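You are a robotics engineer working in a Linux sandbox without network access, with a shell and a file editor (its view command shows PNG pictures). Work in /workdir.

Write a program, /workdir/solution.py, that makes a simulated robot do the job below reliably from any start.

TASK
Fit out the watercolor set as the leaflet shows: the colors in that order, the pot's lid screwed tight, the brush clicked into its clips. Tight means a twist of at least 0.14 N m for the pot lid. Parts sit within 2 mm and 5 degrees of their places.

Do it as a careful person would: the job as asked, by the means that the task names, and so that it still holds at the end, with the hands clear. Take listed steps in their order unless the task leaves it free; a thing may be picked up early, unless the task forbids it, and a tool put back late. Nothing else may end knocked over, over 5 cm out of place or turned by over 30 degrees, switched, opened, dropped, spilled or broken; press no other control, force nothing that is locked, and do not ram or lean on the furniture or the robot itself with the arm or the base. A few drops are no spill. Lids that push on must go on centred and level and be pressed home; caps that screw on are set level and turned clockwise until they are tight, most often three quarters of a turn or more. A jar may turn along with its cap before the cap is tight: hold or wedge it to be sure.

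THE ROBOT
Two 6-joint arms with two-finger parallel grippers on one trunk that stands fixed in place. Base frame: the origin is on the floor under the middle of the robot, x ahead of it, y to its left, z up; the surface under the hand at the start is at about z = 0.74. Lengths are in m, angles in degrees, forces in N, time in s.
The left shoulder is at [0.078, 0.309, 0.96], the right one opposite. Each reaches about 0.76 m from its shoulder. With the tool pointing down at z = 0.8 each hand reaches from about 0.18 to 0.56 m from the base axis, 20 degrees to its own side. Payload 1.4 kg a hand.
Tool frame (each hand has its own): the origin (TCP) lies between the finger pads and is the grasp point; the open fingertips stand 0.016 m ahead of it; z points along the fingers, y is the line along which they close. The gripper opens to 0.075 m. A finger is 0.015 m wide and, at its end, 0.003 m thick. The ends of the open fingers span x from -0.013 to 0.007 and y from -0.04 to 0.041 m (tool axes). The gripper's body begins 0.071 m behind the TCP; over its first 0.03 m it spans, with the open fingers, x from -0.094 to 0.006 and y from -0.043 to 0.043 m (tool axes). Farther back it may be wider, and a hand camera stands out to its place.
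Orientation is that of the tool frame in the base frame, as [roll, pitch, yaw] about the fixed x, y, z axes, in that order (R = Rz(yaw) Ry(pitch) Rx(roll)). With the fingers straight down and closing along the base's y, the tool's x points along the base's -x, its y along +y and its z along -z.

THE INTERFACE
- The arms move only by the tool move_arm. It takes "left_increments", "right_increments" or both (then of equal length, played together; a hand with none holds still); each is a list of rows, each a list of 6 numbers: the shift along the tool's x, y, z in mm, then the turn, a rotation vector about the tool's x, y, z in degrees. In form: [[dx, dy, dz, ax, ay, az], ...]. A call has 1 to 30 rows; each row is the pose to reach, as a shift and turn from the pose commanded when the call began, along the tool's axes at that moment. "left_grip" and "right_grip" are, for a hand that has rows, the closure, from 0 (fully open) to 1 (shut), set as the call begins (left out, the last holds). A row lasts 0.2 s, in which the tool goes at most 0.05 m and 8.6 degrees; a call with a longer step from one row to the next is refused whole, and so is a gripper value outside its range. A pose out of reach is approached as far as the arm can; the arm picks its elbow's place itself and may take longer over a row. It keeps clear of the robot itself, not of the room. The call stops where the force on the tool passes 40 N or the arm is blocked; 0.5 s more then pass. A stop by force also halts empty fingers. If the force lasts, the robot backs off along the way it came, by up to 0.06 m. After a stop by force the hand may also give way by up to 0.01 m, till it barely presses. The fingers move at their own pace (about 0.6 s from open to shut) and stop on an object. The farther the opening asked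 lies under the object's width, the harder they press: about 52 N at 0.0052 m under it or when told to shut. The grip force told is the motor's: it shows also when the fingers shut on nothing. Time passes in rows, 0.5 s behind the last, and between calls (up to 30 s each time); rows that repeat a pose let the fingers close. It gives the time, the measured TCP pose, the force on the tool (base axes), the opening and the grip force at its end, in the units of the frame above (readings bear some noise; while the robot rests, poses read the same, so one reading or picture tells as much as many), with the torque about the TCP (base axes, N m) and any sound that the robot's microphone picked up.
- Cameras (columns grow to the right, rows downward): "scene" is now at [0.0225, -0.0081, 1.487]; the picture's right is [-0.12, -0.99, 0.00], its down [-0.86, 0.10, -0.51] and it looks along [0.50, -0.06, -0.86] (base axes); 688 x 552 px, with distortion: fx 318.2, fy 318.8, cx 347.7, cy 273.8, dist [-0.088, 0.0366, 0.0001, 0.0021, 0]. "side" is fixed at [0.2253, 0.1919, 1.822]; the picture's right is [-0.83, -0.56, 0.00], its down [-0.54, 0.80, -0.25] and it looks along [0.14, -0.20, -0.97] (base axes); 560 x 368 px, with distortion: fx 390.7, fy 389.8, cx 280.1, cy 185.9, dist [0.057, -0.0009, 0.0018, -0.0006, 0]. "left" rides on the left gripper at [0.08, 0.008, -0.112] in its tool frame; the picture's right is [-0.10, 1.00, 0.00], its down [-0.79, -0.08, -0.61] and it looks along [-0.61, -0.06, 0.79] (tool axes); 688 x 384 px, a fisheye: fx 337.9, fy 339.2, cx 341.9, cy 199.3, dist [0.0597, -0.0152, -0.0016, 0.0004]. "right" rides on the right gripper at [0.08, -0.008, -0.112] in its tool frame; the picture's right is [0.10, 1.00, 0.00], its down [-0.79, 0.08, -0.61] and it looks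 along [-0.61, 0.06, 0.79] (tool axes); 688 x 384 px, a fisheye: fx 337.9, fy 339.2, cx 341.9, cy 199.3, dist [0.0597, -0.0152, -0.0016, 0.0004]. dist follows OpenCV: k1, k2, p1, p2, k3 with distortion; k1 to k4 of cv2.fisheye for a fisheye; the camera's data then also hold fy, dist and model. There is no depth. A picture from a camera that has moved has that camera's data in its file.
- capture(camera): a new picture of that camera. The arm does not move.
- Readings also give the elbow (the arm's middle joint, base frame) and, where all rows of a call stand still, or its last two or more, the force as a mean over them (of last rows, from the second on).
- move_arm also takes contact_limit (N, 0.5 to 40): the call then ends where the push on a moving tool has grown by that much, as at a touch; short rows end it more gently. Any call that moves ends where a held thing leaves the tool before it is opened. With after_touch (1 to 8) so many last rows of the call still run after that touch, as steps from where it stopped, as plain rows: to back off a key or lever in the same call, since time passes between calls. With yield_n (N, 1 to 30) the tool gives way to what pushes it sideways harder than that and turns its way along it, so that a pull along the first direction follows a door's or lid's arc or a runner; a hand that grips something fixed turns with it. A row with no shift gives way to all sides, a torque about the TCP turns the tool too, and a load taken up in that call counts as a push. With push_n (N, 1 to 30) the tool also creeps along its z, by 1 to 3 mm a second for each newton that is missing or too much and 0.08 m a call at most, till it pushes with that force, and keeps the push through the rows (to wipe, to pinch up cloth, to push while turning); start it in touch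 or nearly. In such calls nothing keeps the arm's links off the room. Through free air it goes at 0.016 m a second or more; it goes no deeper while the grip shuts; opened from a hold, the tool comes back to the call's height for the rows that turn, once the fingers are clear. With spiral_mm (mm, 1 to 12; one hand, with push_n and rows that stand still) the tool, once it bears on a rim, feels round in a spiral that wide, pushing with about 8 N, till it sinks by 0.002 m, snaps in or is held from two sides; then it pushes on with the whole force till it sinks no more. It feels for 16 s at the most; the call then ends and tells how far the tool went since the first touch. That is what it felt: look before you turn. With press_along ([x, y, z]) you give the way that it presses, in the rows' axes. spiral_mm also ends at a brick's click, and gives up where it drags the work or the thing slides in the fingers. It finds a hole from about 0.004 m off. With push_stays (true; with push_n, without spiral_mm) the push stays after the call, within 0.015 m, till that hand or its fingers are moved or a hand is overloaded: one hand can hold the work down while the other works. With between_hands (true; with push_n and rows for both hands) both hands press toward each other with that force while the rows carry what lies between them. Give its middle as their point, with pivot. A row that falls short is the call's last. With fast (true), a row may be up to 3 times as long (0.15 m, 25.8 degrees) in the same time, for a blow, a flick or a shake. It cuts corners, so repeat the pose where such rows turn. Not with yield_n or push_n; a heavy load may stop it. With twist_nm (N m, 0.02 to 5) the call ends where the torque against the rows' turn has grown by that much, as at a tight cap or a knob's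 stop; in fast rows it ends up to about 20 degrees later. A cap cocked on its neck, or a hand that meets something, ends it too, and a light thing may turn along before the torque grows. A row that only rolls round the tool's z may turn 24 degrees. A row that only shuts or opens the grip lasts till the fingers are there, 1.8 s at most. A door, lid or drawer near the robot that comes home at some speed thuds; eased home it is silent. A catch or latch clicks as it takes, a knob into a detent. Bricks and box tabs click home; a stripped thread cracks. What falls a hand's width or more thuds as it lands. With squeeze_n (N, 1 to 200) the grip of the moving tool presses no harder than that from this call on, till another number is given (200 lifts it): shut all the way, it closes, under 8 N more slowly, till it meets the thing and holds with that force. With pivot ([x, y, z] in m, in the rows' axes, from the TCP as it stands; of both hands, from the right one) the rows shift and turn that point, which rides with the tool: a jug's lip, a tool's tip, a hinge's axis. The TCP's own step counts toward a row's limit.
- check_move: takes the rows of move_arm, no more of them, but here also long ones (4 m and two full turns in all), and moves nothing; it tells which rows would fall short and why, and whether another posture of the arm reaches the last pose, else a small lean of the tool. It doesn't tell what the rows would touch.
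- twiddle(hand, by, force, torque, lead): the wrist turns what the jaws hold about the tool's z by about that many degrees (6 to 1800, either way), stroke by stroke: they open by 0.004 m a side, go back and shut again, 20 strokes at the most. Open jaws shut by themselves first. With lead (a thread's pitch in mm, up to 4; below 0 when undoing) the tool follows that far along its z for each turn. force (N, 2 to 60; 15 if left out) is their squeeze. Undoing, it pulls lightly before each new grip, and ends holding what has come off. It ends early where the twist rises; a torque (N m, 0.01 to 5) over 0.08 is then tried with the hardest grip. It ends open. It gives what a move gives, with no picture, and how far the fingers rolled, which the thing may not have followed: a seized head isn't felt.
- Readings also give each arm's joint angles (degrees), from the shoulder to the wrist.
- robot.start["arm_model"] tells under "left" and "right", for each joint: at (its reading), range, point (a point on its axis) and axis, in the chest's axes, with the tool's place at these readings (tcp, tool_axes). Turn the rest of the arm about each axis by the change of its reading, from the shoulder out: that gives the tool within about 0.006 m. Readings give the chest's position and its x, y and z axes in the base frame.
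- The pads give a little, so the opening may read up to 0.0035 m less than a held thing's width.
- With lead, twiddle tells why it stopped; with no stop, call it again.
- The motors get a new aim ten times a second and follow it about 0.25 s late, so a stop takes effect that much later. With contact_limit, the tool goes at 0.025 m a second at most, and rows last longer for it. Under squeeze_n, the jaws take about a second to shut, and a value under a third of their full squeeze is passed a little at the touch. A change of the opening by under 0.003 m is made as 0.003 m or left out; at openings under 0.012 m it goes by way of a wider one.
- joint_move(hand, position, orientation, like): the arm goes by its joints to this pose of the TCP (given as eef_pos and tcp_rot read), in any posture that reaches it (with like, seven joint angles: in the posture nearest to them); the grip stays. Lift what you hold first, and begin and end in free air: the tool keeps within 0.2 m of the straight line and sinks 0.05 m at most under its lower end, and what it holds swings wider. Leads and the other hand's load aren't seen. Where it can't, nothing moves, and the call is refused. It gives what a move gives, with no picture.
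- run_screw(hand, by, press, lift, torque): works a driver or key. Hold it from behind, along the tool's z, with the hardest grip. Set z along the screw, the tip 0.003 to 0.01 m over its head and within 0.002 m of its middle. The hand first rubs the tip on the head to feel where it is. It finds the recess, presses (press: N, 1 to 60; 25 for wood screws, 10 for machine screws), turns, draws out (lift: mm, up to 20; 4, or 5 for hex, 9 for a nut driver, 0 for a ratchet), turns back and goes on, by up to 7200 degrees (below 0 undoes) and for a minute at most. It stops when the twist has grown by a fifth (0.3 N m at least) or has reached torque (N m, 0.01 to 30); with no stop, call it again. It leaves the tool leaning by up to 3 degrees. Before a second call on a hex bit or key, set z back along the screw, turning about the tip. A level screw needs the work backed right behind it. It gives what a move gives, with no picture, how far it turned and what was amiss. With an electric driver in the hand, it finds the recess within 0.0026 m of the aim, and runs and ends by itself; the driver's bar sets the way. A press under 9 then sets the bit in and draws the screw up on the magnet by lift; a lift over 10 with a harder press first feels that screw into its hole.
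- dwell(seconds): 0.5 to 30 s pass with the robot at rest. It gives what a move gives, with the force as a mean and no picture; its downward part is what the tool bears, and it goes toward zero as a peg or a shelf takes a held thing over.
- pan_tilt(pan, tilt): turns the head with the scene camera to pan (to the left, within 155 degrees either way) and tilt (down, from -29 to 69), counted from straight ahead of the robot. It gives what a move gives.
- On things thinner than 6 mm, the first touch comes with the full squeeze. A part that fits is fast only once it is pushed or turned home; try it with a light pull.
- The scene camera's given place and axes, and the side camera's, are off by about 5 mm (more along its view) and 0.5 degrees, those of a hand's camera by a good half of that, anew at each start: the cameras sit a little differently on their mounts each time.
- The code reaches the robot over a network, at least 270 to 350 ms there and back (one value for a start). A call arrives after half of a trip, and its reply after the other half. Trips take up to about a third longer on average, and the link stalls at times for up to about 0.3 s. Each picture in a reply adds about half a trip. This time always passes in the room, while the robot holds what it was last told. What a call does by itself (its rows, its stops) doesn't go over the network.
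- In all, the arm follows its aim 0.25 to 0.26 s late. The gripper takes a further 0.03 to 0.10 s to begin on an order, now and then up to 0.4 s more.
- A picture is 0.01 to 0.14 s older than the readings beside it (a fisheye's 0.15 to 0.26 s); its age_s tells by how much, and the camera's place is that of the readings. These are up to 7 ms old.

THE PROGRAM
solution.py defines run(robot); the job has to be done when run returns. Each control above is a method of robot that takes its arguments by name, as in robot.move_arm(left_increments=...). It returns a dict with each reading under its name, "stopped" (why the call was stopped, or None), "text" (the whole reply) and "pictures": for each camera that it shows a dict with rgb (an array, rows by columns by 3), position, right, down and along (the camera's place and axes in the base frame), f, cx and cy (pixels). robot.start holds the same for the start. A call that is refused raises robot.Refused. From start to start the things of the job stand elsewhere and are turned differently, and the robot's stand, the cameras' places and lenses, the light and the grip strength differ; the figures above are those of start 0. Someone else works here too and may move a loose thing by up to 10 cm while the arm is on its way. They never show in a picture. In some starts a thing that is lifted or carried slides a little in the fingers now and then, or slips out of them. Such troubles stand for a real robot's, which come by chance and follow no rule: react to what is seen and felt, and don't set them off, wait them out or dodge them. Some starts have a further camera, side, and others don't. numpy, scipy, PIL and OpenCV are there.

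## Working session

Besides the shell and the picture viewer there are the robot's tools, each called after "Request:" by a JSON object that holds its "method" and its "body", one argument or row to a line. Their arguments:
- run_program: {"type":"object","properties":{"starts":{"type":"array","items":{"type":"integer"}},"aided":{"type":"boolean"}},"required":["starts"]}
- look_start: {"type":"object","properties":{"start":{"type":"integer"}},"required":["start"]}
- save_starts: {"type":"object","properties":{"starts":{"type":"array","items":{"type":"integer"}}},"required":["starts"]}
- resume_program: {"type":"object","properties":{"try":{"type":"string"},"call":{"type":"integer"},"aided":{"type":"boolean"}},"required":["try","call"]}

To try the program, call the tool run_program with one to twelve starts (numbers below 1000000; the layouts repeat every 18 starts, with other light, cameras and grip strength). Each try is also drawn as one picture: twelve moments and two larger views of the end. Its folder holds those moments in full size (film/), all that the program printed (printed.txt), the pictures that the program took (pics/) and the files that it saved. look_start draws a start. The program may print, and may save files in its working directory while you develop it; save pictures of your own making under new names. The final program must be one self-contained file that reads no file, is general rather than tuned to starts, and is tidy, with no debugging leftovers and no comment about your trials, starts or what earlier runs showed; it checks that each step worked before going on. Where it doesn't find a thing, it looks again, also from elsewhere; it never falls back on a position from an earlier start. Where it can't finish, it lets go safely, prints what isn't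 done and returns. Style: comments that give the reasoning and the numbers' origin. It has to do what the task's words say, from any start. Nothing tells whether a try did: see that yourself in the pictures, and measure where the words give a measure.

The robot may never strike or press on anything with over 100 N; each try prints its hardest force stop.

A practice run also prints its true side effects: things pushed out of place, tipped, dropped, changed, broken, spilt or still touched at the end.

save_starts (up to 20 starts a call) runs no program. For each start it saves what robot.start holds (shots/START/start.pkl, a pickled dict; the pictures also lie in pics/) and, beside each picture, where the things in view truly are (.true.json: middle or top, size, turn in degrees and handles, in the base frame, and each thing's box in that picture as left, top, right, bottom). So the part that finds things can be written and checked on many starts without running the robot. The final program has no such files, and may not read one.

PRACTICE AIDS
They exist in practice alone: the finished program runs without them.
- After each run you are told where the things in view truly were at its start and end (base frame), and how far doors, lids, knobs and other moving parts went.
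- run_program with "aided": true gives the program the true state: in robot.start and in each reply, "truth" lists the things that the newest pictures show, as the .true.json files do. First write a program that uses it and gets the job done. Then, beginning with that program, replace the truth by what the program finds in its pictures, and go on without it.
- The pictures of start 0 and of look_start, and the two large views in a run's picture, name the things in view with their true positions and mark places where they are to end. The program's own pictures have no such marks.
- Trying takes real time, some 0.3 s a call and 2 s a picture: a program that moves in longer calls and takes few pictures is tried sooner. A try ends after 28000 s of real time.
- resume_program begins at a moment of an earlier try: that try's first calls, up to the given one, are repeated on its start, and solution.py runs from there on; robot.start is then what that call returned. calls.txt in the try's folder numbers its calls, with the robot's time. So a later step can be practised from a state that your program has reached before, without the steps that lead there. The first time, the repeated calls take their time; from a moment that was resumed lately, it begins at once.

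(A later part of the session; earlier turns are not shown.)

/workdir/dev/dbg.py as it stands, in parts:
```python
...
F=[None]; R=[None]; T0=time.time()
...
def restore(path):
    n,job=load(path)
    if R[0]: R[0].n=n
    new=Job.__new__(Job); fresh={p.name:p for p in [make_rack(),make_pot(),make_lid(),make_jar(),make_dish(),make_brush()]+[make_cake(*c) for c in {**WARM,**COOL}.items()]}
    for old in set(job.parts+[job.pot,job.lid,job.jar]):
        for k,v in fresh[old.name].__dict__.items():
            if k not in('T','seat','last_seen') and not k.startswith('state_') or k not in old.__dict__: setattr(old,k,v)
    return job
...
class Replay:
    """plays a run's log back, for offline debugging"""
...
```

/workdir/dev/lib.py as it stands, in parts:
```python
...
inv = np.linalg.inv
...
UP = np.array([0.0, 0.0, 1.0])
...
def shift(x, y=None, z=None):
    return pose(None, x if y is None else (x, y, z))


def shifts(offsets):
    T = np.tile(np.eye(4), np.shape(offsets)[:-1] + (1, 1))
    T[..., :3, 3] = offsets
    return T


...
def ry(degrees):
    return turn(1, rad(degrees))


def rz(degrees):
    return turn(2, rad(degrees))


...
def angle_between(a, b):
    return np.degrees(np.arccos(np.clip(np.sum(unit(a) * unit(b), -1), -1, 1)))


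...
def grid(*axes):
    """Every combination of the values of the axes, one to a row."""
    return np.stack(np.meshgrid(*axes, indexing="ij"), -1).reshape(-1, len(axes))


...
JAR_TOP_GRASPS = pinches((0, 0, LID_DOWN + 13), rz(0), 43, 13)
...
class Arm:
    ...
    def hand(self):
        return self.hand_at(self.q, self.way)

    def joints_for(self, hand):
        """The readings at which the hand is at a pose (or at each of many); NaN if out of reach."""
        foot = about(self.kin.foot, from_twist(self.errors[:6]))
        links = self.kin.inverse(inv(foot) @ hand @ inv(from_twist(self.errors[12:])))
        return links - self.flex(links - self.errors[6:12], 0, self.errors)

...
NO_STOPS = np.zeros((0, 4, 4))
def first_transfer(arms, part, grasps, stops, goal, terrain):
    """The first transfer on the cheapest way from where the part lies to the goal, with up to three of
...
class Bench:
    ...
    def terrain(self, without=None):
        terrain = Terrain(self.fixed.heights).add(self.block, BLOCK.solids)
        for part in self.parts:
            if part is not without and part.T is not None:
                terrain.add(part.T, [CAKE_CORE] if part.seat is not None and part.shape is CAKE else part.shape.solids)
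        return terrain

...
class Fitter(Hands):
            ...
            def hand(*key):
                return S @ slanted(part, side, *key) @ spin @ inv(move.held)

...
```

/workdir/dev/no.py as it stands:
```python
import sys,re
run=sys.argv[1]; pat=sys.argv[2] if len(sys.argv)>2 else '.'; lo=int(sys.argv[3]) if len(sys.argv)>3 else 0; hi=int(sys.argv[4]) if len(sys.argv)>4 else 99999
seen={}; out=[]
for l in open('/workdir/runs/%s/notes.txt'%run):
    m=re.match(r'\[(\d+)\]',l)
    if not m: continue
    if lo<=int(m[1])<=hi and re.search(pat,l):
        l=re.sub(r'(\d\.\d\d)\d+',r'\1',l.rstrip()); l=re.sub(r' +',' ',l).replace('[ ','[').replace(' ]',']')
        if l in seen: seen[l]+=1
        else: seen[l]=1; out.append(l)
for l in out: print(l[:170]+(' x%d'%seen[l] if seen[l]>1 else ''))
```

```bash
cd /workdir; cat src/p4b_parts.py src/p5_kin.py
```

```text
# ----------------------------------------------------------------------------
# The loose parts
# ----------------------------------------------------------------------------

# Tones over those of the table's green, as the hand cameras show them. Gloss makes a cake paler and
# shade makes it deeper, so each cake has the two ends of its range.
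WARM = {"yellow": (0.34, 0.6, 0.38, 0.39, 1.55, -0.07), "orange": (0.83, 0.55, 0.0, 0.91, 1.37, -0.5),
        "red": (0.9, -0.16, 0.1, 1.55, -0.14, -0.5), "pink": (0.75, -0.42, 0.34, 0.92, -0.52, 0.2)}
COOL = {"purple": (0.5, -0.73, -0.05, 0.72, -1.06, -0.3), "blue": (0.01, -0.6, 0.03, -0.35, -0.87, -0.3),
        "green": (-0.2, 0.16, 0.0, -0.8, 0.62, -0.8), "brown": (0.48, 0.02, -0.2, 0.68, 0.35, -0.7)}
GREY, BLACK, PALE_BLUE = (0.19, -0.14, 0.0), (0.2, -0.18, -0.75), (0.01, -0.22, 0.0)
TEAL, BOARD, BEECH = (-0.5, -0.11, -0.5), (0.44, 0.13, -0.05), (0.35, 0.17, 0.28)


def tone_match(found, tone, shade=0.7):
    """1 where the tones found are the tone asked for, or in its range, falling to 0. Strong colours
    vary more, and so do those in shadow, which darkens by about `shade`."""
    pale, deep = np.asarray(tone)[..., :3], np.asarray(tone)[..., -3:]
    share = ((found - pale) * (deep - pale))[..., :2].sum(-1) / (((deep - pale)[..., :2] ** 2).sum(-1) + 1e-9)
    red, yellow, light = np.moveaxis(found - pale - np.clip(share, 0, 1)[..., None] * (deep - pale), -1, 0)
    spread = 0.075 ** 2 + ((pale[..., :2] - GREY[:2]) ** 2).sum(-1) / 16 + (0.08 * np.minimum(light, 0)) ** 2
    return np.exp(-0.5 * ((red ** 2 + yellow ** 2) / spread + (light / np.where(light < 0, shade, 0.45)) ** 2))


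def coat(tone, r, z, half=None):
    """Spots of a tone round a wall at the height z, or over a face there if r is negative (mm)."""
    points, out = Shape.ring(r if half else abs(r), half, 7)
    normals = out if r >= 0 else 0 * out + UP * (1 if z > 0 else -1)
    return np.hstack([(points + UP * z) * MM, normals, np.resize(tone, (len(points), 6))])


def leaning(*tilts):
    return np.array([rz(way) @ rx(tilt) @ rz(-way) for tilt in tilts for way in range(0, 360, 45)])


def spun(poses, step, turn_deg=360):
    """The poses, turned about the vertical in steps."""
    return (rz(np.arange(0, turn_deg, step))[:, None] @ poses).reshape(-1, 4, 4)


class Part:
    """A loose thing. T is its pose, or None while it isn't known. paint lists spots with their normals
    and tones, its own colour first. lying lists the ways it may lie, each as poses and their odds."""

    def __init__(self, name, shape, paint, lying, grasps, spin_deg, squeeze=30):
        self.name, self.shape, self.paint, self.lying = name, shape, np.vstack(paint), lying
        self.grasps, self.symmetries, self.squeeze = grasps, rz(np.arange(0, 360, spin_deg)), squeeze
        self.resting = np.concatenate([poses for poses, _ in lying if np.abs(poses[0, 2, :3]).max() > 0.999])
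        self.corners = np.vstack([solid.corners for solid in shape.solids])
        self.middle = (self.corners.min(0) + self.corners.max(0)) / 2
        self.radius = np.linalg.norm(self.corners - self.middle, axis=1).max()
        self.round = spin_deg < 180
        self.rivals = []            # parts that differ from it in colour alone
        self.T = None
        self.last_seen = None       # where it was when it was last seen or held
        self.missed_at = []         # where it was looked for in vain
        self.seat = None            # its pose in the block's frame, once it is in its place

    @property
    def centre(self):
        return apply(self.T, self.middle)

    def colouring(self, poses, picture):
        """For each of many poses, how well the picture has the part's colours where they belong."""
        seen = inv(picture.T) @ poses
        points, normals, tone = self.paint[:, :3], self.paint[:, 3:6], self.paint[:, 6:]
        facing = np.clip((unit(inv(seen)[:, None, :3, 3] - points) * normals).sum(-1), 0, 1)
        pixels = picture.pixels(apply(seen, points))
        facing = facing * picture.shows(pixels) * sample(picture.open_view, pixels)
        # What lies right under the hand is in its shadow, up to seven times darker.
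        shade = np.interp(np.linalg.norm(seen[:, None, :3, 3], axis=-1), (0.18, 0.25), (2.0, 0.7))
        match, own = tone_match(picture.tones_at(pixels), tone, shade), (tone == tone[0]).all(1)
        return np.sqrt(np.prod([(weight * match).sum(-1) / (weight.sum(-1) + 0.3) for weight in (facing, facing * own)], 0))

    def fit(self, T, pictures, prior=None, **options):
        """A Fit, with its merit by edges and colours: about 0.6 and more if the part is there."""
        fit = Fit(self.shape, T, pictures, prior or loosely(T, 10, 20), **options)
        colours = np.array([[part.colouring(fit.T[None], p)[0] for p in pictures] for part in [self, *self.rivals]])
        colours = colours[0] * (1 if colours[0].sum() >= colours.sum(1).max() else 0.25)
        fit.merit = np.sqrt(fit.support * np.mean(colours))
        fit.last_merit = np.sqrt(fit.hits[-1][0] / (fit.hits[-1][1] + 3) * colours[-1])
        return fit

    def score(self, poses, pictures):
        return sum(self.colouring(poses, picture) + 2 * likeness(self.shape, poses, picture, 1.5, 3) for picture in pictures)

    def refine(self, poses, pictures, **options):
        """The best fit near any of the poses. Those that score best are shaken up, less each round,
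        and the best of all is fitted."""
        size = np.r_[np.maximum(np.ptp(self.corners, axis=0) / 6, 3 * MM), rad([4, 4, 4])]
        chance = np.random.default_rng(0)
        for scale in (1, 0.7, 0.45, 0.25):
            tries = np.resize(poses, (max(400, 3 * len(poses)), 4, 4))
            shakes = from_twist(chance.normal(size=(len(tries), 6)) * size * scale)
            poses = np.concatenate([poses, tries @ about(self.middle, shakes)])
            poses = poses[np.argsort(-self.score(poses, pictures[:3]))[:25]]
        return self.fit(poses[0], pictures, radii=(5, 4, 3, 2, 2), **options)

    def search(self, spot, pictures, ground, **options):
        """The best fit of the part in any way that it may lie near a spot."""
        levels = np.unique(ground.under(spot + grid(*[(-self.radius, 0, self.radius)] * 2, [0]), 0).round(3))
        levels = levels[levels < TABLE + 0.04] if levels[0] < TABLE + 0.04 else np.array([TABLE])
        levels = np.r_[levels, TABLE + RESTS_TOP * MM] if self.shape is BRUSH else levels
        best = None
        for poses, odds in self.lying:
            if best is not None and best.merit > 0.8 * odds:
                break
            poses = poses @ shift(-self.middle)
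            poses = shifts(spot * (1, 1, 0) - apply(poses, self.corners)[..., 2].min(1)[:, None] * UP) @ poses
            fit = self.refine((shifts(levels[:, None] * UP)[:, None] @ poses).reshape(-1, 4, 4), pictures, **options)
            fit.merit *= odds
            best = fit if best is None or fit.merit > best.merit else best
        return best

    def fit_within(self, T, frame, doubt, pictures, **options):
        """A fit near T, which is in doubt by so much along and about the axes of a frame."""
        carried = adjoint(inv(frame) @ T)
        return self.fit(T, pictures, (T, carried.T @ np.diag(doubt ** -2.0) @ carried), radii=(4, 3, 2, 2), **options)

    def levelled(self, fit, pictures, ground, **options):
        """The fit, or one with the part flat if that is about as good: a small part's tilt shows poorly,
        and on even ground it can hardly have any."""
        flat = self.flat(fit.T)
        poses = shifts(grid(*[np.arange(-3, 3.1, 1.5) * MM] * 3)) @ flat
        T = poses[self.score(poses, pictures[:3]).argmax()]
        level = self.fit_within(T, shift(apply(T, self.middle)), sigmas(5, (0.1, 0.1, 5)), pictures, **options)
        even = np.ptp(ground.under(apply(flat, footprint(self)), 3 * MM)) < MM
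        return level if level.support > fit.support - (0.15 if even else 0.05) else fit

    def between_pads(self, hand, held, picture):
        """The fit of the part that a hand held at `held`. The pads keep it square, but it may slide and
        swing between them. One picture tells that poorly, so it counts only where it fits far better."""
        best = self.fit_within(hand @ held, hand, sigmas((1, 0.4, 1), 0.5), [picture], wobble=STEADY)
        x, z = grid(*[np.arange(-6, 6.1, 1.0) * MM] * 2).T
        for most, enough, margin in ((0, 0.72, 0.07), (12, 0.55, 0.15), (32, 0.38, 0.22)):
            swings = np.arange(-most, most + 1, 4)
            if best.support < enough:
                poses = hand @ shifts(np.c_[x, 0 * x, z])[:, None] @ about((0, 0, 0.012), ry(swings)) @ held
                odds = self.score(poses.reshape(-1, 4, 4), [picture]) - np.repeat(x * x + z * z, len(swings)) / (20 * MM) ** 2
                fit = self.fit_within(poses.reshape(-1, 4, 4)[odds.argmax()], hand,
                                      sigmas((1, 0.4, 1), (0.5, 2 if most else 0.5, 0.5)), [picture], wobble=STEADY)
                best = fit if fit.support > best.support + margin and fit.merit > best.merit else best
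        return best

    def spun_like(self, T, other):
        """Of the poses that look like T, the one that is spun most like the other."""
        R = inv(T) @ other
        spin = np.degrees(np.arctan2(R[1, 0] - R[0, 1], R[0, 0] + R[1, 1]))
        return T @ rz(spin if self.round else 180 * round(spin / 180))

    def flat(self, T):
        """The pose tipped onto the nearest face. A round part on its side is spun till its y is level."""
        if self.round and abs(T[2, 2]) < 0.7:
            T = T @ rz(np.degrees(np.arctan2(T[2, 1], T[2, 0])))
        k = np.abs(T[2, :3]).argmax()
        upright = T[:3, k] * np.sign(T[2, k])
        tip = unit(np.cross(upright, UP)) * rad(angle_between(upright, UP))
        return about(apply(T, self.middle), from_twist(np.r_[0, 0, 0, tip])) @ T

    def squared(self, T):
        """A fitted pose without its noise: a tilt that moves no corner by more than 1.5 mm is taken out."""
        flat = self.flat(T)
        T = self.spun_like(T, flat)
        return flat if np.abs(apply(flat, self.corners) - apply(T, self.corners))[:, 2].max() < 1.5 * MM else T

    def lies(self, T, ground):
        """Notes where the part is. A fit may be a few millimetres low, but the part isn't in the table."""
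        T = self.squared(T)
        corners = apply(T, self.corners)
        floor = min(ground.under(corners, 0).min(), TABLE + BLOCK_FLOOR * MM)
        self.T, self.seat = raised(T, max(floor - corners[:, 2].min(), 0)), None
        self.last_seen = self.centre


FLAT = np.eye(4)[None]
POT_LYING = [(FLAT, 1), (spun(rx(90), 10), 1), (leaning(15), 1), (rx([180]), 0.8)]


def make_rack():
    return Part("rack", RACK, [coat(GREY, r, 12, (52, 18)) for r in (-2, -12)],
                [(spun(FLAT, 10, 180), 1), (spun(leaning(13), 10, 180), 1)], RACK_GRASPS, 180)


def make_cake(colour, tone):
    half = (9.2, 14.6)
    paint = [coat(tone, -3, 13.3, half), coat(tone, -7, 13.3, half), coat(tone, 0, 10.8, half),
             coat(GREY, 0, 4, half), coat(GREY, -4, 0, half)]
    lying = [(spun(FLAT, 12, 180), 1), (spun(leaning(17), 15, 180), 1), (spun(leaning(33), 15, 180), 1),
             (spun(ry(90), 12), 1), (spun(rx(90), 12), 0.9), (spun(rx(180), 12, 180), 0.85)]
    return Part(colour + " cake", CAKE, paint, lying, CAKE_GRASPS, 180)


def make_pot():
    paint = [coat(PALE_BLUE, r, z) for r, z in ((19, 6), (19, 18), (19, 30), (-15, 45), (-8, 45), (-12, 0))]
    return Part("pot", POT, paint, POT_LYING, POT_GRASPS, 10)


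def make_lid():
    paint = [coat(BLACK, r, z) for r, z in ((21.5, 6), (-18, 12), (-8, 12), (-18, 0))]
    return Part("lid", LID, paint, [(FLAT, 1), (leaning(15), 1)], LID_GRASPS, 10)


def make_jar():
    paint = [coat(BLACK, r, LID_DOWN + z) for r, z in ((21.5, 6), (-18, 12), (-8, 12))]
    paint += [coat(PALE_BLUE, r, z) for r, z in ((19, 8), (19, 18), (-12, 0))]
    return Part("closed pot", JAR, paint, POT_LYING, JAR_GRASPS, 10, 200)


def make_dish():
    paint = [coat(GREY, r, z) for r, z in ((22, 9), (-20, 16), (-8, 10))]
    return Part("dish", DISH, paint, [(FLAT, 1), (leaning(15), 1)], DISH_GRASPS, 10)


def make_brush():
    paint = [coat(TEAL, 4, z) for z in range(-45, 46, 10)] + [coat(GREY, 3, z) for z in (55, 63)]
    return Part("brush", BRUSH, paint, [(spun(rx(90), 5), 1)], BRUSH_GRASPS, 10, 200)


def table_green(pictures):
    """The table's tones in one camera's pictures: the greenest large share of what they show."""
    spots = grid(np.arange(0.25, 0.65, 0.01), np.arange(-0.4, 0.4, 0.01), [TABLE])
    found = np.vstack([tones(sample(p.smooth, p.project(spots[p.worth(spots) > 0.3]))) for p in pictures])
    return np.median(found[found[:, 0] < np.percentile(found[:, 0], 30)], 0)


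def plan_view(pictures, level):
    """The tones of the terrain's cells, from the pictures that show each best; NaN where none does."""
    spots = grid(Terrain.XS, Terrain.YS, [level])
    total, weights = np.zeros((len(spots), 3)), np.zeros(len(spots))
    for picture in pictures:
        near = np.flatnonzero(np.linalg.norm(spots - picture.T[:3, 3], axis=1) < 0.5)
        weight = picture.worth(spots[near]) ** 4
        total[near] += weight[:, None] * picture.tones_at(picture.project(spots[near]))
        weights[near] += weight
    return (total / np.where(weights > 0.15 ** 4, weights, np.nan)[:, None]).reshape(len(Terrain.XS), -1, 3)


def peaks(image, width, count):
    """The spots on the table where an image over the terrain's cells, blurred by width, is strongest."""
    image = cv2.GaussianBlur(np.nan_to_num(image).astype(np.float32), (0, 0), width / Terrain.CELL)
    i, j = np.nonzero((image == cv2.dilate(image, np.ones((13, 13), np.uint8))) & (image > 0.03))
    best = np.argsort(-image[i, j])[:count]
    return np.c_[Terrain.XS[i[best]], Terrain.YS[j[best]], 0 * best + TABLE]


def opened(mask, size):
    """The mask without whatever is narrower than size."""
    cells = int(size / Terrain.CELL) | 1
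    return cv2.morphologyEx(mask.astype(np.uint8), cv2.MORPH_OPEN, cv2.getStructuringElement(cv2.MORPH_ELLIPSE, (cells, cells)))


def table_top(plan):
    """The cells of the table's top, which is convex."""
    green = opened(tone_match(plan * (1, 1, 0.3), np.zeros(3)) > 0.7, 24 * MM)
    _, patches, stats, _ = cv2.connectedComponentsWithStats(green)
    large = np.isin(patches, 1 + np.flatnonzero(stats[1:, cv2.CC_STAT_AREA] * Terrain.CELL ** 2 > 0.005))
    return cv2.fillConvexPoly(np.zeros_like(green), cv2.convexHull(cv2.findNonZero(large.astype(np.uint8))), 1) > 0


def boards_in(plan, free):
    """The brown boards, 8 mm thick, that lie on the free cells."""
    brown = opened(free & (tone_match(plan * (1, 1, 0.3), BOARD) > 0.5), 26 * MM)
    count, patches, stats, _ = cv2.connectedComponentsWithStats(brown)
    boards = []
    for k in 1 + np.flatnonzero(stats[1:, cv2.CC_STAT_AREA] * Terrain.CELL ** 2 > 0.012):
        (j, i), size, angle = cv2.minAreaRect(cv2.findNonZero((patches == k).astype(np.uint8)))
        T = shift(Terrain.XS[0] + i * Terrain.CELL, Terrain.YS[0] + j * Terrain.CELL, TABLE) @ rz(-angle)
        y, x = (np.array(size) + 1.5) * Terrain.CELL / MM / 2
        boards.append((T, [box((-x, x), (-y, y), (0, 8))]))
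    return boards


def locate(parts, pictures, ground, free):
    """Looks on the free cells for those of the parts whose place isn't known: first where their colours
    show, then at anything unexplained, and last on top of the other parts."""
    if not pictures:
        return
    plan = np.where(free[..., None], plan_view(pictures, TABLE + 0.017), np.nan)
    odd = 1 - np.max([tone_match(plan * (1, 1, 0.6), tone) for tone in (np.zeros(3), BOARD, BEECH)], 0)
    for by_colour, on_others in ((True, False), (False, False), (True, True)):
        for part in parts:
            if part.T is not None:
                continue
            known = [other for other in parts if other.T is not None]
            taken = Terrain()
            for other in [] if on_others else known:
                taken.add(other.T, other.shape.solids)
            signs = odd * (taken.grown_by(8 * MM) < TABLE + MM) * (tone_match(plan, part.paint[0, 6:]) if by_colour else 1)
            best, odds = None, 0
            for spot in peaks(signs, min(part.radius / 3, 10 * MM), 5):
                worth = np.array([picture.worth(spot[None] + 0.015 * UP)[0] for picture in pictures])
                views = [pictures[i] for i in np.argsort(-worth)[:5] if worth[i] >= 0.25 * worth.max()]
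                fit = part.search(spot, views, ground, wobble=sigmas(1.5, 0.3))
                fit = part.levelled(fit, views, ground, wobble=sigmas(1.5, 0.3))
                centre = apply(fit.T, part.middle)
                if fit.merit < 0.45 or any(other.shape.solids[0].holds(apply(inv(other.T), centre)) for other in known):
                    continue
                # A spot where a closer look has failed to show the part is tried last.
                trust = fit.merit * 0.75 ** sum(np.linalg.norm(centre - place) < 0.02 for place in part.missed_at)
                best, odds = (fit, trust) if trust > odds else (best, odds)
                if odds > 0.66:
                    break
            note("locate", part.name, best and best.merit, best and best.T[:3, 3] / MM)
            if best is not None:
                part.lies(best.T, ground)
# ----------------------------------------------------------------------------
# Kinematics: a turning base, three parallel hinges, a wrist yaw and a roll
# ----------------------------------------------------------------------------

class Kinematics:
    """The arm as its motors reckon it. Angles are radians; arrays of poses or angles are fine."""

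    MIDDLE = rad([0, 0, 90, 0, 90, 0])      # upper arm upright, forearm and tool straight ahead

    def __init__(self, model, chest):
        moving = [0, 1, 3, 4, 5, 6]         # the third joint of the readings is a dummy
        at = rad(np.array(model["at"])[moving])
        self.low, self.high = rad(np.array(model["range"])[moving]).T
        points, axes = np.array(model["point"])[moving] + chest, unit(np.array(model["axis"])[moving])
        # Carry the joints to the middle posture, where the links' measures can be read off.
        T = np.eye(4)
        for i in range(6):
            point, axis = points[i].copy(), axes[i].copy()
            points[i], axes[i] = apply(T, point), T[:3, :3] @ axis
            T = T @ about(point, from_twist(np.r_[0, 0, 0, axis * (self.MIDDLE[i] - at[i])]))
        tcp = apply(T, np.array(model["tcp"]) + chest)
        self.sign = np.sign([axes[0, 2], axes[1, 1], axes[2, 1], axes[3, 1], axes[4, 2], axes[5, 0]])
        self.foot = np.array([points[0, 0], points[1:5, 1].mean(), points[1, 2]])
        self.shoulder = points[1, 0] - points[0, 0]
        self.upper = points[2, 2] - points[1, 2]
        self.fore = (points[3] - points[2]) * [1, 0, 1]
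        self.wrist = points[4, 0] - points[3, 0]
        self.tool = shift(tcp[0] - points[4, 0], 0, tcp[2] - points[5, 2]) @ ry(90)

    def frames(self, q):
        """The frames of the six joints, then of the tool."""
        a = np.moveaxis((np.asarray(q) - self.MIDDLE) * self.sign, -1, 0)
        links = (self.foot, (self.shoulder, 0, 0), (0, 0, self.upper), self.fore, (self.wrist, 0, 0), (0, 0, 0))
        T, out = np.eye(4), []
        for link, axis, angle in zip(links, (2, 1, 1, 1, 2, 0), a):
            T = T @ shift(link) @ turn(axis, angle)
            out.append(T)
        return out + [T @ self.tool]

    def forward(self, q):
        return self.frames(q)[-1]

    def jacobian(self, q):
        F = self.frames(q)
        axes = np.array([T[:3, axis] for T, axis in zip(F, (2, 1, 1, 1, 2, 0))]) * self.sign[:, None]
        levers = F[-1][:3, 3] - np.array([T[:3, 3] for T in F[:6]])
        return np.vstack([np.cross(axes, levers).T, axes.T])

    def inverse(self, T):
        """Joint angles with the elbow up; NaN where the pose is out of reach."""
        W = T @ inv(self.tool)
        w = W[..., :3, 3] - self.foot
        base = np.arctan2(w[..., 1], w[..., 0])
        R = turn(2, -base) @ W
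        pitch = np.arctan2(-R[..., 2, 0], R[..., 0, 0])
        yaw = np.arcsin(np.clip(R[..., 1, 0], -1, 1))
        R = turn(2, -yaw) @ turn(1, -pitch) @ R
        roll = np.arctan2(R[..., 2, 1], R[..., 1, 1])
        x = np.hypot(w[..., 0], w[..., 1]) - self.shoulder - self.wrist * np.cos(pitch)
        z = w[..., 2] + self.wrist * np.sin(pitch)
        fore, crank = np.linalg.norm(self.fore), np.arctan2(self.fore[0], self.fore[2])
        cosine = (x * x + z * z - self.upper ** 2 - fore ** 2) / (2 * self.upper * fore)
        bend = np.arccos(np.where(np.abs(cosine) <= 1, cosine, np.nan))
        lift = np.arctan2(x, z) - np.arctan2(fore * np.sin(bend), self.upper + fore * np.cos(bend))
        elbow = bend - crank
        return np.stack([base, lift, elbow, pitch - lift - elbow, yaw, roll], -1) * self.sign + self.MIDDLE

    def room(self, q):
        """Degrees to the nearest end of a joint. Near the stretched elbow (14 degrees) small steps
        of the tool take great turns of the joints, so the elbow's end is put at 20 degrees."""
        low = np.maximum(self.low, rad([-95, -60, 20, -88, 12, -118]))
        high = np.minimum(self.high, rad([95, 118, 168, 88, 168, 118]))
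        return np.nan_to_num(np.degrees(np.minimum(q - low, high - q).min(-1)), nan=-99.0)
```

```bash
cd /workdir; cat src/p2_shape.py; sed -n 1,110p src/p1_base.py
```

```text
# ----------------------------------------------------------------------------
# Shapes: the edges that a camera sees, and the solids that hide and obstruct
# ----------------------------------------------------------------------------

class Solid:
    """The convex hull of some corners."""

    def __init__(self, corners):
        self.corners = np.asarray(corners, float)
        hull = ConvexHull(self.corners)
        self.planes = np.unique(hull.equations.round(6), axis=0)
        ends = self.corners[hull.simplices]
        steps = np.linspace(0, 1, 4)[:, None, None, None]
        self.outline = (ends + steps * (np.roll(ends, 1, 1) - ends)).reshape(-1, 3)

    def holds(self, point):
        return (self.planes[:, :3] @ point + self.planes[:, 3] < 0).all()

    def hides(self, eye, points, margin):
        """Does the line of sight pass through the solid, grown by margin, before it gets to the point?"""
        at_eye = eye @ self.planes[:, :3].T + self.planes[:, 3] - margin
        at_point = points @ self.planes[:, :3].T + self.planes[:, 3] - margin
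        fall = at_eye - at_point
        crossing = at_eye / np.where(np.abs(fall) < 1e-9, 1e-9, fall)
        enter = np.where(fall > -1e-9, crossing, 0).max(-1)
        leave = np.where(fall <= -1e-9, crossing, 1).min(-1)
        return enter < leave


def box(x, y, z):
    """A box from three ranges in mm."""
    return Solid(np.array([(a, b, c) for a in x for b in y for c in z]) * MM)


def drum(*rings):
    """A round solid about z from (radius, z) pairs in mm."""
    a = np.arange(16) * np.pi / 8
    return Solid(np.vstack([np.c_[r * np.cos(a), r * np.sin(a), 0 * a + z] for r, z in rings]) * MM)


class Shape:
    """A thing's model. Edges are sampled as points, each with its direction and its two faces."""

    OPEN = (0, 0, 0, 1, 1, 0)

    def __init__(self, *solids):
        self.solids = list(solids)
        self.screens = []           # solids that hide some of the thing's own edges
        self.samples = []
        self.cones = []

    def edge(self, points, along, wings, normals, kind, window=OPEN):
        """wings reach from the edge across each face. kind is 1 for a ridge, -1 for a groove and 0 for
        a soft bend, seen only in outline. An edge in a hollow is seen through window: its middle,
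        half sizes and whether it is round."""
        columns = [points, along, *wings, *normals, [kind], window]
        self.samples.append(np.hstack([np.broadcast_to(c, (len(points), np.shape(c)[-1])) for c in columns]))

    def sweep(self, profile, kinds, half=None, centre=(0, 0), step=2.5):
        """Carries a profile of (outward, z) pairs round an axis, or round a rectangle of the given half
        sizes (all mm). The profile runs up the outside, inward over the top and down into any hollow.
        kinds has a sign for each of its bends: ^ ridge, v groove or change of colour, ~ soft, . unseen."""
        profile, centre = np.array(profile, float), np.r_[centre, 0.0]
        runs = unit(np.diff(profile, axis=0))
        for i, kind in enumerate(kinds, 1):
            if kind == ".":
                continue
            r, z = profile[i]
            base, out = self.ring(r, half, step)
            window = self.OPEN
            rim = np.flatnonzero(profile[:i, 1] == profile[:i, 1].max())[-1]
            if z < profile[rim, 1] - 0.5:
                size = profile[rim, 0] + np.array(half or (0, 0))
                window = np.r_[np.r_[centre + UP * profile[rim, 1], size] * MM, half is None]
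            wings = [(out * dr + UP * dz) * MM for dr, dz in profile[[i - 1, i + 1]] - profile[i]]
            normals = [out * dz - UP * dr for dr, dz in runs[i - 1:i + 1]]
            self.edge((centre + base + UP * z) * MM, np.cross(UP, out), wings, normals, "v~^".index(kind) - 1, window)
        for (r0, z0), (r1, z1) in zip(profile, profile[1:]):
            if z1 - z0 < 4:
                continue
            share = (np.arange(int((z1 - z0) / step) + 1) + 0.5) / (int((z1 - z0) / step) + 1)
            r, z = r0 + share * (r1 - r0), z0 + share * (z1 - z0)
            if half is None:
                for side in (-1, 1):
                    self.cones += [(a * MM, b * MM, (r1 - r0) / (z1 - z0), side) for a, b in zip(r, z)]
                continue
            for sx, sy in ((1, 1), (1, -1), (-1, 1), (-1, -1)):
                self.edge((centre + np.c_[sx * (half[0] + r), sy * (half[1] + r), z]) * MM, UP,
                          [(0, -2 * sy * half[1] * MM, 0), (-2 * sx * half[0] * MM, 0, 0)],
                          [(sx, 0, 0), (0, sy, 0)], 1)
        return self

    @staticmethod
    def ring(r, half, step):
        """Points round a circle or a rectangle, and the outward direction at each."""
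        if half is None:
            a = np.linspace(0, 2 * np.pi, max(8, int(2 * np.pi * r / step)), endpoint=False)
            out = np.c_[np.cos(a), np.sin(a), 0 * a]
            return out * r, out
        points, outs = [], []
        for axis, sign in ((0, 1), (1, 1), (0, -1), (1, -1)):
            out, reach = np.eye(3)[axis] * sign, half[1 - axis] + r - 1.5
            places = np.linspace(-reach, reach, int(2 * reach / step) + 1)
            points.append(out * (half[axis] + r) + places[:, None] * np.cross(UP, out))
            outs.append(np.tile(out, (len(places), 1)))
        return np.vstack(points), np.vstack(outs)

    @cached_property
    def table(self):
        return np.vstack(self.samples)

    def edges(self, eye, stride=1):
        """The edge points, their directions and whether each shows from the eye (or from each of many)."""
        table = self.table[::stride]
        points, along, kind, window = table[:, 0:3], table[:, 3:6], table[:, 18], table[:, 19:]
        sight = eye[..., None, :] - points
        first, second = ((sight * table[:, k:k + 3]).sum(-1) > 0 for k in (12, 15))
        shown = np.where(kind > 0, first | second, np.where(kind < 0, first & second, first != second))
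        rise = (window[:, 2] - points[:, 2]) / np.maximum(sight[..., 2], 1e-6)
        through = np.abs(points[:, :2] + rise[..., None] * sight[..., :2] - window[:, :2]) / window[:, 3:5]
        shown &= (window[:, 2] == 0) | (np.where(window[:, 5] > 0, np.hypot(*np.moveaxis(through, -1, 0)),
                                                 through.max(-1)) < 0.96)
        points, along = np.broadcast_to(points, sight.shape), np.broadcast_to(along, sight.shape)
        if self.cones:
            # A cone's outline lies where the line of sight grazes it.
            r, z, slope, side = np.array(self.cones)[::stride].T
            x, y, height = (eye[..., k, None] for k in range(3))
            cosine = (r + slope * (height - z)) / (np.hypot(x, y) + 1e-9)
            a = np.arctan2(y, x) + side * np.arccos(np.clip(cosine, -1, 1))
            points = np.concatenate([points, np.stack([r * np.cos(a), r * np.sin(a), z + 0 * a], -1)], -2)
            along = np.concatenate([along, unit(np.stack([slope * np.cos(a), slope * np.sin(a), 1 + 0 * a], -1))], -2)
            shown = np.concatenate([shown, np.abs(cosine) < 0.8], -1)
        return points, along, shown


# ----------------------------------------------------------------------------
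# Fitting shapes to pictures
# ----------------------------------------------------------------------------

def edge_pixels(picture, T, points, along):
    """The pixels of edge points of a thing at T (camera's frame), and the edge's normal at each."""
    pixels = picture.pixels(apply(T, points))
    way = unit(picture.pixels(apply(T, points + 0.1 * MM * along)) - pixels)
    return pixels, np.stack([-way[..., 1], way[..., 0]], -1)


def likeness(shape, poses, picture, blur=1.0, stride=2):
    """For each of many poses, how well the picture's edges run along the shape's (-1 to 1)."""
    grain = cv2.GaussianBlur(picture.grain, (0, 0), blur) * picture.open_view[..., None]
    scores = []
    for batch in np.array_split(inv(picture.T) @ poses, len(poses) // 500 + 1):
        points, along, shown = shape.edges(inv(batch)[:, :3, 3], stride)
        pixels, normal = edge_pixels(picture, batch, points, along)
        found = sample(grain, pixels) * picture.shows(pixels)[..., None]
        match = found[..., 0] * (2 * normal[..., 0] ** 2 - 1) + found[..., 1] * 2 * normal[..., 0] * normal[..., 1]
        scores.append((match * shown).sum(-1) / (shown.sum(-1) + 1))
    return np.concatenate(scores)


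def find_edges(shape, T, picture, radius, screens):
    """Looks across each visible edge of a thing at T for the picture's edge, within radius pixels.
    Returns the edge points, the pixels found, the normals there, the contrasts and the weights."""
    seen = inv(picture.T) @ T
    eye = inv(seen)[:3, 3]
    points, along, shown = shape.edges(eye)
    pixels, normal = edge_pixels(picture, seen, points, along)
    shown = shown & picture.shows(pixels)

    # An edge beside a face that shows only 1 to 3 pixels wide blurs into its neighbour.
    weight = np.ones(len(points))
    table, count = shape.table, len(shape.table)
    for wing, face in ((6, 12), (9, 15)):
        across = picture.pixels(apply(seen, table[:, :3] + table[:, wing:wing + 3])) - pixels[:count]
        width = np.abs((across * normal[:count]).sum(-1))
        facing = ((eye - table[:, :3]) * table[:, face:face + 3]).sum(-1) > 0
        weight[:count][facing & (width > 0.8) & (width < 2.8) & (table[:, 18] != 0)] = 0.25

    others = [(inv(seen) @ where, solid) for where, solid in picture.robot]
    others += [(inv(T) @ where, solid) for where, solid in screens] + [(np.eye(4), s) for s in shape.screens]
    for where, solid in others:
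        back = inv(where)
        shown[shown] = ~solid.hides(apply(back, eye), apply(back, points[shown]), 0.8 * MM)
    points, pixels, normal, weight = points[shown], pixels[shown], normal[shown], weight[shown]
    if not len(points):
        return points, pixels, normal, weight, weight

    steps = np.arange(-radius - 1, radius + 1.1, 0.5)
    beside = np.array([-1.5, 0, 1.5])[:, None, None, None] * (normal[:, None, ::-1] * [1, -1])
    profile = sample(picture.smooth, pixels[:, None] + steps[:, None] * normal[:, None] + beside,
                     cv2.INTER_CUBIC).mean(0)
    contrast = np.linalg.norm(profile[:, :-2] - profile[:, 2:], axis=-1) / (profile.mean((1, 2))[:, None] + 10)
    steps = steps[1:-1]
    peak = np.pad((contrast[:, 1:-1] >= contrast[:, :-2]) & (contrast[:, 1:-1] > contrast[:, 2:]), ((0, 0), (1, 1)))
    best = np.clip((peak * np.sqrt(contrast) * np.exp(-0.5 * (steps / (0.7 * radius)) ** 2)).argmax(1), 1, len(steps) - 2)
    rows = np.arange(len(best))
    before, top, after = (contrast[rows, best + k] for k in (-1, 0, 1))
    offset = steps[best] + np.clip(0.25 * (before - after) / np.minimum(before - 2 * top + after, -1e-9), -0.5, 0.5)
    return points, pixels + offset[:, None] * normal, normal, top * peak[rows, best], weight


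STEADY = sigmas(0.01, 0.01)


class Fit:
    """Fits a shape's pose to its edges in several pictures.

    prior is a pose and its information matrix (for twists in the thing's frame). Each picture's
    camera may be off by wobble; the pose that results is the one that suits the last picture.
    support is the share of visible edge points that have an edge within a pixel, seen their number."""

    def __init__(self, shape, T, pictures, prior, radii=(5, 3, 2, 2), screens=(), wobble=sigmas(0.7, 0.15)):
        count = len(pictures)
        slack = np.zeros((count, 6))
        for radius in radii:
            found = [find_edges(shape, T @ from_twist(s), p, radius, screens) for p, s in zip(pictures, slack)]
            for _ in range(3):
                A = np.diag(np.r_[np.zeros(6), np.tile(wobble ** -2.0, count)])
                A[:6, :6] = prior[1]
                b = -A @ np.r_[to_twist(inv(prior[0]) @ T), slack.ravel()]
                self.hits = []
                for i, (picture, (points, pixels, normal, contrast, weight)) in enumerate(zip(pictures, found)):
                    seen = inv(picture.T) @ T @ from_twist(slack[i])
                    nudged = apply(seen, points + 0.01 * MM * np.r_[[np.zeros(3)], np.eye(3)][:, None])
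                    miss = ((picture.pixels(nudged) - pixels) * normal).sum(-1)
                    slope = (miss[1:] - miss[0]).T / (0.01 * MM)
                    J, miss = np.c_[slope, np.cross(points, slope)], miss[0]
                    # Neighbouring points share their errors, hence the generous 0.8 pixels.
                    clear = np.clip(contrast / 0.08 - 0.3, 0, 1)
                    w = weight * clear / (1 + (miss / max(0.4, radius / 4)) ** 2) / 0.8 ** 2
                    for one in (0, 6 + 6 * i):
                        b[one:one + 6] -= J.T @ (w * miss)
                        for other in (0, 6 + 6 * i):
                            A[one:one + 6, other:other + 6] += J.T @ (w[:, None] * J)
                    self.hits.append((weight @ (clear * np.exp(-0.5 * (miss / 0.7) ** 2)), weight.sum()))
                step = np.linalg.solve(A, b)
                T, slack = T @ from_twist(step[:6]), slack + step[6:].reshape(-1, 6)
        self.T = T @ from_twist(slack[-1])
        last = np.c_[np.eye(6), np.zeros((6, 6 * count - 6)), np.eye(6)]
        self.spread = last @ inv(A) @ last.T
        good, self.seen = np.sum(self.hits, 0)
        self.support = good / (self.seen + 5)


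def loosely(T, shift_mm=30, turn_deg=30):
    """A prior round a pose."""
    return T, np.diag(sigmas(shift_mm, turn_deg) ** -2.0)


def grid(*axes):
    """Every combination of the values of the axes, one to a row."""
    return np.stack(np.meshgrid(*axes, indexing="ij"), -1).reshape(-1, len(axes))


from copy import copy
from functools import cached_property

import cv2
import numpy as np
from scipy.optimize import least_squares, linear_sum_assignment
from scipy.spatial import ConvexHull
from scipy.spatial.transform import Rotation

inv = np.linalg.inv
rad = np.radians
MM = 0.001
TABLE = 0.74                # the table's height; the calibration makes it exact
UP = np.array([0.0, 0.0, 1.0])
SIDE = {"left": 1, "right": -1}


def note(*words):
    pass


def show(*things):
    pass


def truth(*things):
    pass


def keep(*things):
    pass


def mark(*things):
    pass


class Trouble(Exception):
    """A step didn't work out. The hand is safe; the caller may look again and retry."""


# ----------------------------------------------------------------------------
# Rigid motions, as 4 x 4 matrices
# ----------------------------------------------------------------------------

def pose(rotation=None, position=(0, 0, 0)):
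    T = np.eye(4)
    if rotation is not None:
        T[:3, :3] = rotation
    T[:3, 3] = position
    return T


def shift(x, y=None, z=None):
    return pose(None, x if y is None else (x, y, z))


def shifts(offsets):
    T = np.tile(np.eye(4), np.shape(offsets)[:-1] + (1, 1))
    T[..., :3, 3] = offsets
    return T


def turn(axis, angle):
    """Turn about a coordinate axis (0, 1, 2) by an angle or an array of angles (radians)."""
    angle = np.asarray(angle, float)
    T = np.zeros(angle.shape + (4, 4))
    i, j = (axis + 1) % 3, (axis + 2) % 3
    T[..., axis, axis] = T[..., 3, 3] = 1
    T[..., i, i] = T[..., j, j] = np.cos(angle)
    T[..., j, i] = np.sin(angle)
    T[..., i, j] = -np.sin(angle)
    return T


def rx(degrees):
    return turn(0, rad(degrees))


def ry(degrees):
    return turn(1, rad(degrees))


def rz(degrees):
    return turn(2, rad(degrees))


def from_twist(v):
    """A pose from a shift and a rotation vector (or many from many)."""
    T = shifts(v[..., :3])
    T[..., :3, :3] = Rotation.from_rotvec(v[..., 3:]).as_matrix()
    return T


def to_twist(T):
    return np.concatenate([T[..., :3, 3], Rotation.from_matrix(T[..., :3, :3]).as_rotvec()], -1)


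def adjoint(T):
    """Carries twists from a frame at T into the frame that T is given in."""
    R = T[:3, :3]
    return np.block([[R, np.cross(np.eye(3), T[:3, 3]) @ R], [np.zeros((3, 3)), R]])


def apply(T, points):
    return np.asarray(points) @ np.swapaxes(T[..., :3, :3], -1, -2) + T[..., None, :3, 3].reshape(
        T.shape[:-2] + (1,) * (np.ndim(points) > 1) + (3,))


def unit(v):
```

```bash
cd /workdir/dev; cat > xo.py <<'E'
import sys
from dbg import *
import dbg
dbg.F[0]=sys.stdout
R[0]=Replay('021_start3')
job=restore('../runs/021_start3/ck_1229.pkl')
job.load=None
jar=job.jar
print(jar.T[:3,3],[p.name for p in job.parts])
move=first_transfer(job.arms,jar,JAR_TOP_GRASPS,NO_STOPS,jar.T,job.terrain(jar))
print(move.arm.name,angle_between(move.grasp.hand[:3,2],-UP),move.cost)
print(move.held)
other=[a for a in job.arms if a is not move.arm][0]
x, y, z, yaw, rise_, spin = grid(np.arange(0.22, 0.56, 0.04), np.arange(-0.24, 0.25, 0.06), (0.88,0.92, 0.96,1.0,1.05,1.1),
                                        np.arange(30, 151, 15) * move.arm.side, (-30,-20,-10, 0, 10, 20,30), np.arange(0, 360, 20)).T
poses = shifts(np.c_[x, y, z]) @ rz(yaw) @ ry(90 - rise_) @ rz(spin)
r1 = move.arm.kin.room(move.arm.joints_for(poses @ inv(move.held)))
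r2=99
for back in (0,0.11):
    q = other.joints_for(poses @ shift(0, 0, -back))
    r2 = np.minimum(r2, other.kin.room(q * (1, 1, 1, 1, 1, 0)))
room=np.minimum(r1,r2)
print(len(room),(r1>6).sum(),(r2>6).sum(),(room>6).sum(),(room>20).sum())
for zz in np.unique(z):
    m=z==zz; i=np.flatnonzero(m)[room[m].argmax()]
    print(zz,(room[m]>6).sum(),(room[m]>20).sum(),x[i],y[i],yaw[i],rise_[i],spin[i],room[i])
E
OMP_NUM_THREADS=1 python xo.py; python no.py 021_start3 . 1100 1300 | cut -c1-220 | head -60
```

```text
[0.4 0.  0.8] ['rack', 'rack', 'yellow cake', 'orange cake', 'red cake', 'pink cake', 'purple cake', 'blue cake', 'green cake', 'brown cake', 'closed pot', 'dish', 'brush']
left 0.00011459665254114654 0.01588601025280233
[[-1.  -0.  -0.  -0. ]
 [ 0.   1.   0.   0. ]
 [-0.  -0.  -1.   0.1]
 [ 0.   0.   0.   1. ]]
551124 93978 111351 51 0
0.88 22 0 0.26 0.24 105.0 0.0 40.0 13.70642303923796
0.92 22 0 0.22 0.18 105.0 0.0 20.0 11.691782796183414
0.96 7 0 0.22 0.18 105.0 0.0 20.0 11.993800961178032
1.0 0 0 0.54 -0.18 75.0 -20.0 160.0 1.9333561683223783
1.05 0 0 0.34 0.18 105.0 10.0 0.0 1.7197010094454035
1.1 0 0 0.22 0.0 90.0 -10.0 260.0 4.766874868310424
[1105] inspect lid merit 0.66 0.78 [-0.8 -0.1 -1.4 0. -0. 0.] foot 738.6
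[1106] settle [-2. 1.4 -0.1]
[1108] closed 41.8 of 43 [2.1 -0.2 0.4 0.1 0.3 -0.3]
[1109] in hand 0.60 0.56 [4. -0.3 0.5 -0. -11.6 0.]
[1109] bite off 0.5 [-0.3 0.6 -0.5]
[1113] in hand 0.65 0.65 [0.7 -0. -0.4 -0.1 -2.2 -0.]
[1113] sight 0.87/112 [0.2 0.6 -0.2 -0.9 -0.1 -0.]
[1114] settle [-0.4 0. 0.9]
[1115] capped [1.7 0.9 4.4]
[1118] in hand 0.71 0.76 [0. 0.1 0.4 -0. -1.5 0.]
[1118] sight 0.85/104 [-0.3 0.1 0.6 -0.6 -0. 0.1]
[1119] settle [1.9 -0.3 1.7]
[1120] settle [-1. -0.3 -2.8]
[1121] settle [-1. 1.2 0.9]
[1122] settle [0.4 1.4 1.8]
[1123] capped [0.4 -0.1 3.6]
[1126] in hand 0.70 0.76 [0.2 -0. 0.1 0. -1.3 0.]
[1126] sight 0.90/103 [0.1 -0. 0.6 -0.5 0. 0.]
[1127] settle [0.2 -1.8 1.9]
[1128] settle [-0.5 0.8 -3.2]
[1129] settle [-0.6 -0.3 -2.5]
[1130] settle [0.8 -0.4 0.8]
[1131] capped [0.4 -0.4 3.8]
[1134] in hand 0.71 0.79 [-0.1 0. 0.2 -0.1 -0.3 -0.]
[1134] sight 0.87/103 [0. -0. 0.8 -0.4 -0.1 0.]
[1135] settle [0.2 -1.1 -2.4]
[1136] settle [0.7 -1.1 1.5]
[1137] settle [-2. -1.6 0.2]
[1138] settle [-0.5 0.3 -4.5]
[1139] capped [1.1 0.9 3.4]
[1140] TROUBLE the lid doesn't go on the pot
[1142] in hand 0.67 0.76 [-0.1 0. 0.1 0. -0.1 0.]
[1146] PLAN lid right w 43 lean 10 10 cost 0.5 last
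[1151] inspect lid merit 0.72 0.64 [0.1 0.7 -6.8 0. -0. -0.] foot 739.3
[1152] settle [0.3 0.1 0.4]
[1154] closed 41.8 of 43 [0.1 0.3 -0.4 0.4 -0.2 0.2]
[1155] in hand 0.47 0.61 [1.3 0. 1.3 0. -6.1 0.]
[1155] bite off -1.6 [0.1 -0.2 1.6]
[1159] in hand 0.69 0.65 [2.2 0.2 -0.8 -0.1 -4.8 -0.]
[1159] sight 0.87/112 [-0.1 0.5 0.2 -0.9 -0.2 0.]
[1160] settle [0.1 2. 0.5]
[1161] settle [0.1 -0.2 -0.5]
[1162] capped [0.6 -0.3 2.]
[1167] sight 0.84/165 [-0.6 0.1 -0.5 -0.1 -0.3 0.2]
[1169] sight 0.90/138 [0.2 0.3 -0.2 -0.7 -0.4 -0.1]
[1169] JUDGE lid seated 0.73/0.77 free 0.68/0.68 rise -0.6 [-0.1 0.2 -1. 0.1 1.2 0.] [-0.2 0.2 -0.3 0.1 0.1 -0.]
[1169] TRUE lid [-0.2 -0.5 -0.8] tilt 0 yaw 72.0 [0.79, 0.80]
[1169] MARK run_down real 4701 clock 2253.0
[1169] run down left 150 lean 0 2.01
[1175] sight 0.83/154 [-1. -0.4 -0.4 0.1 -0.4 0.3]
[1176] settle [-1.4 0.3 -1.8]
[1182] stroke 0 0.04 [2.3, -1.9, 10.7] [-0.05, -0.09, 0.03] [0.5 -0.5 3. 0.9 -0.1 -1.5] None
[1189] settle [0.9 -0.2 0.5]
[1195] stroke 150 0.04 [1.7, -2.7, 11.5] [-0.05, 0.02, 0.05] [0.6 -1.3 3.4 1. -0. -1.2] None
[1202] settle [-1.6 1.1 -2.3]
[1208] stroke 300 0.04 [5.9, -5.6, 10.0] [-0.03, -0.07, 0.05] [1.1 -0.4 5.2 1. -0. -1.6] None
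[1215] settle [0.7 -0.6 1.7]
[1221] stroke 450 0.04 [0.4, -0.4, 11.5] [-0.01, 0.0, 0.07] [0.9 -1.7 1. 1.2 -0.2 -1.6] None
[1227] sight 0.80/232 [-1.3 0.8 -0.8 -0.6 0. 0.1]
[1229] sight 0.88/134 [-0.3 0. 0.6 0.2 0.4 -0.]
```

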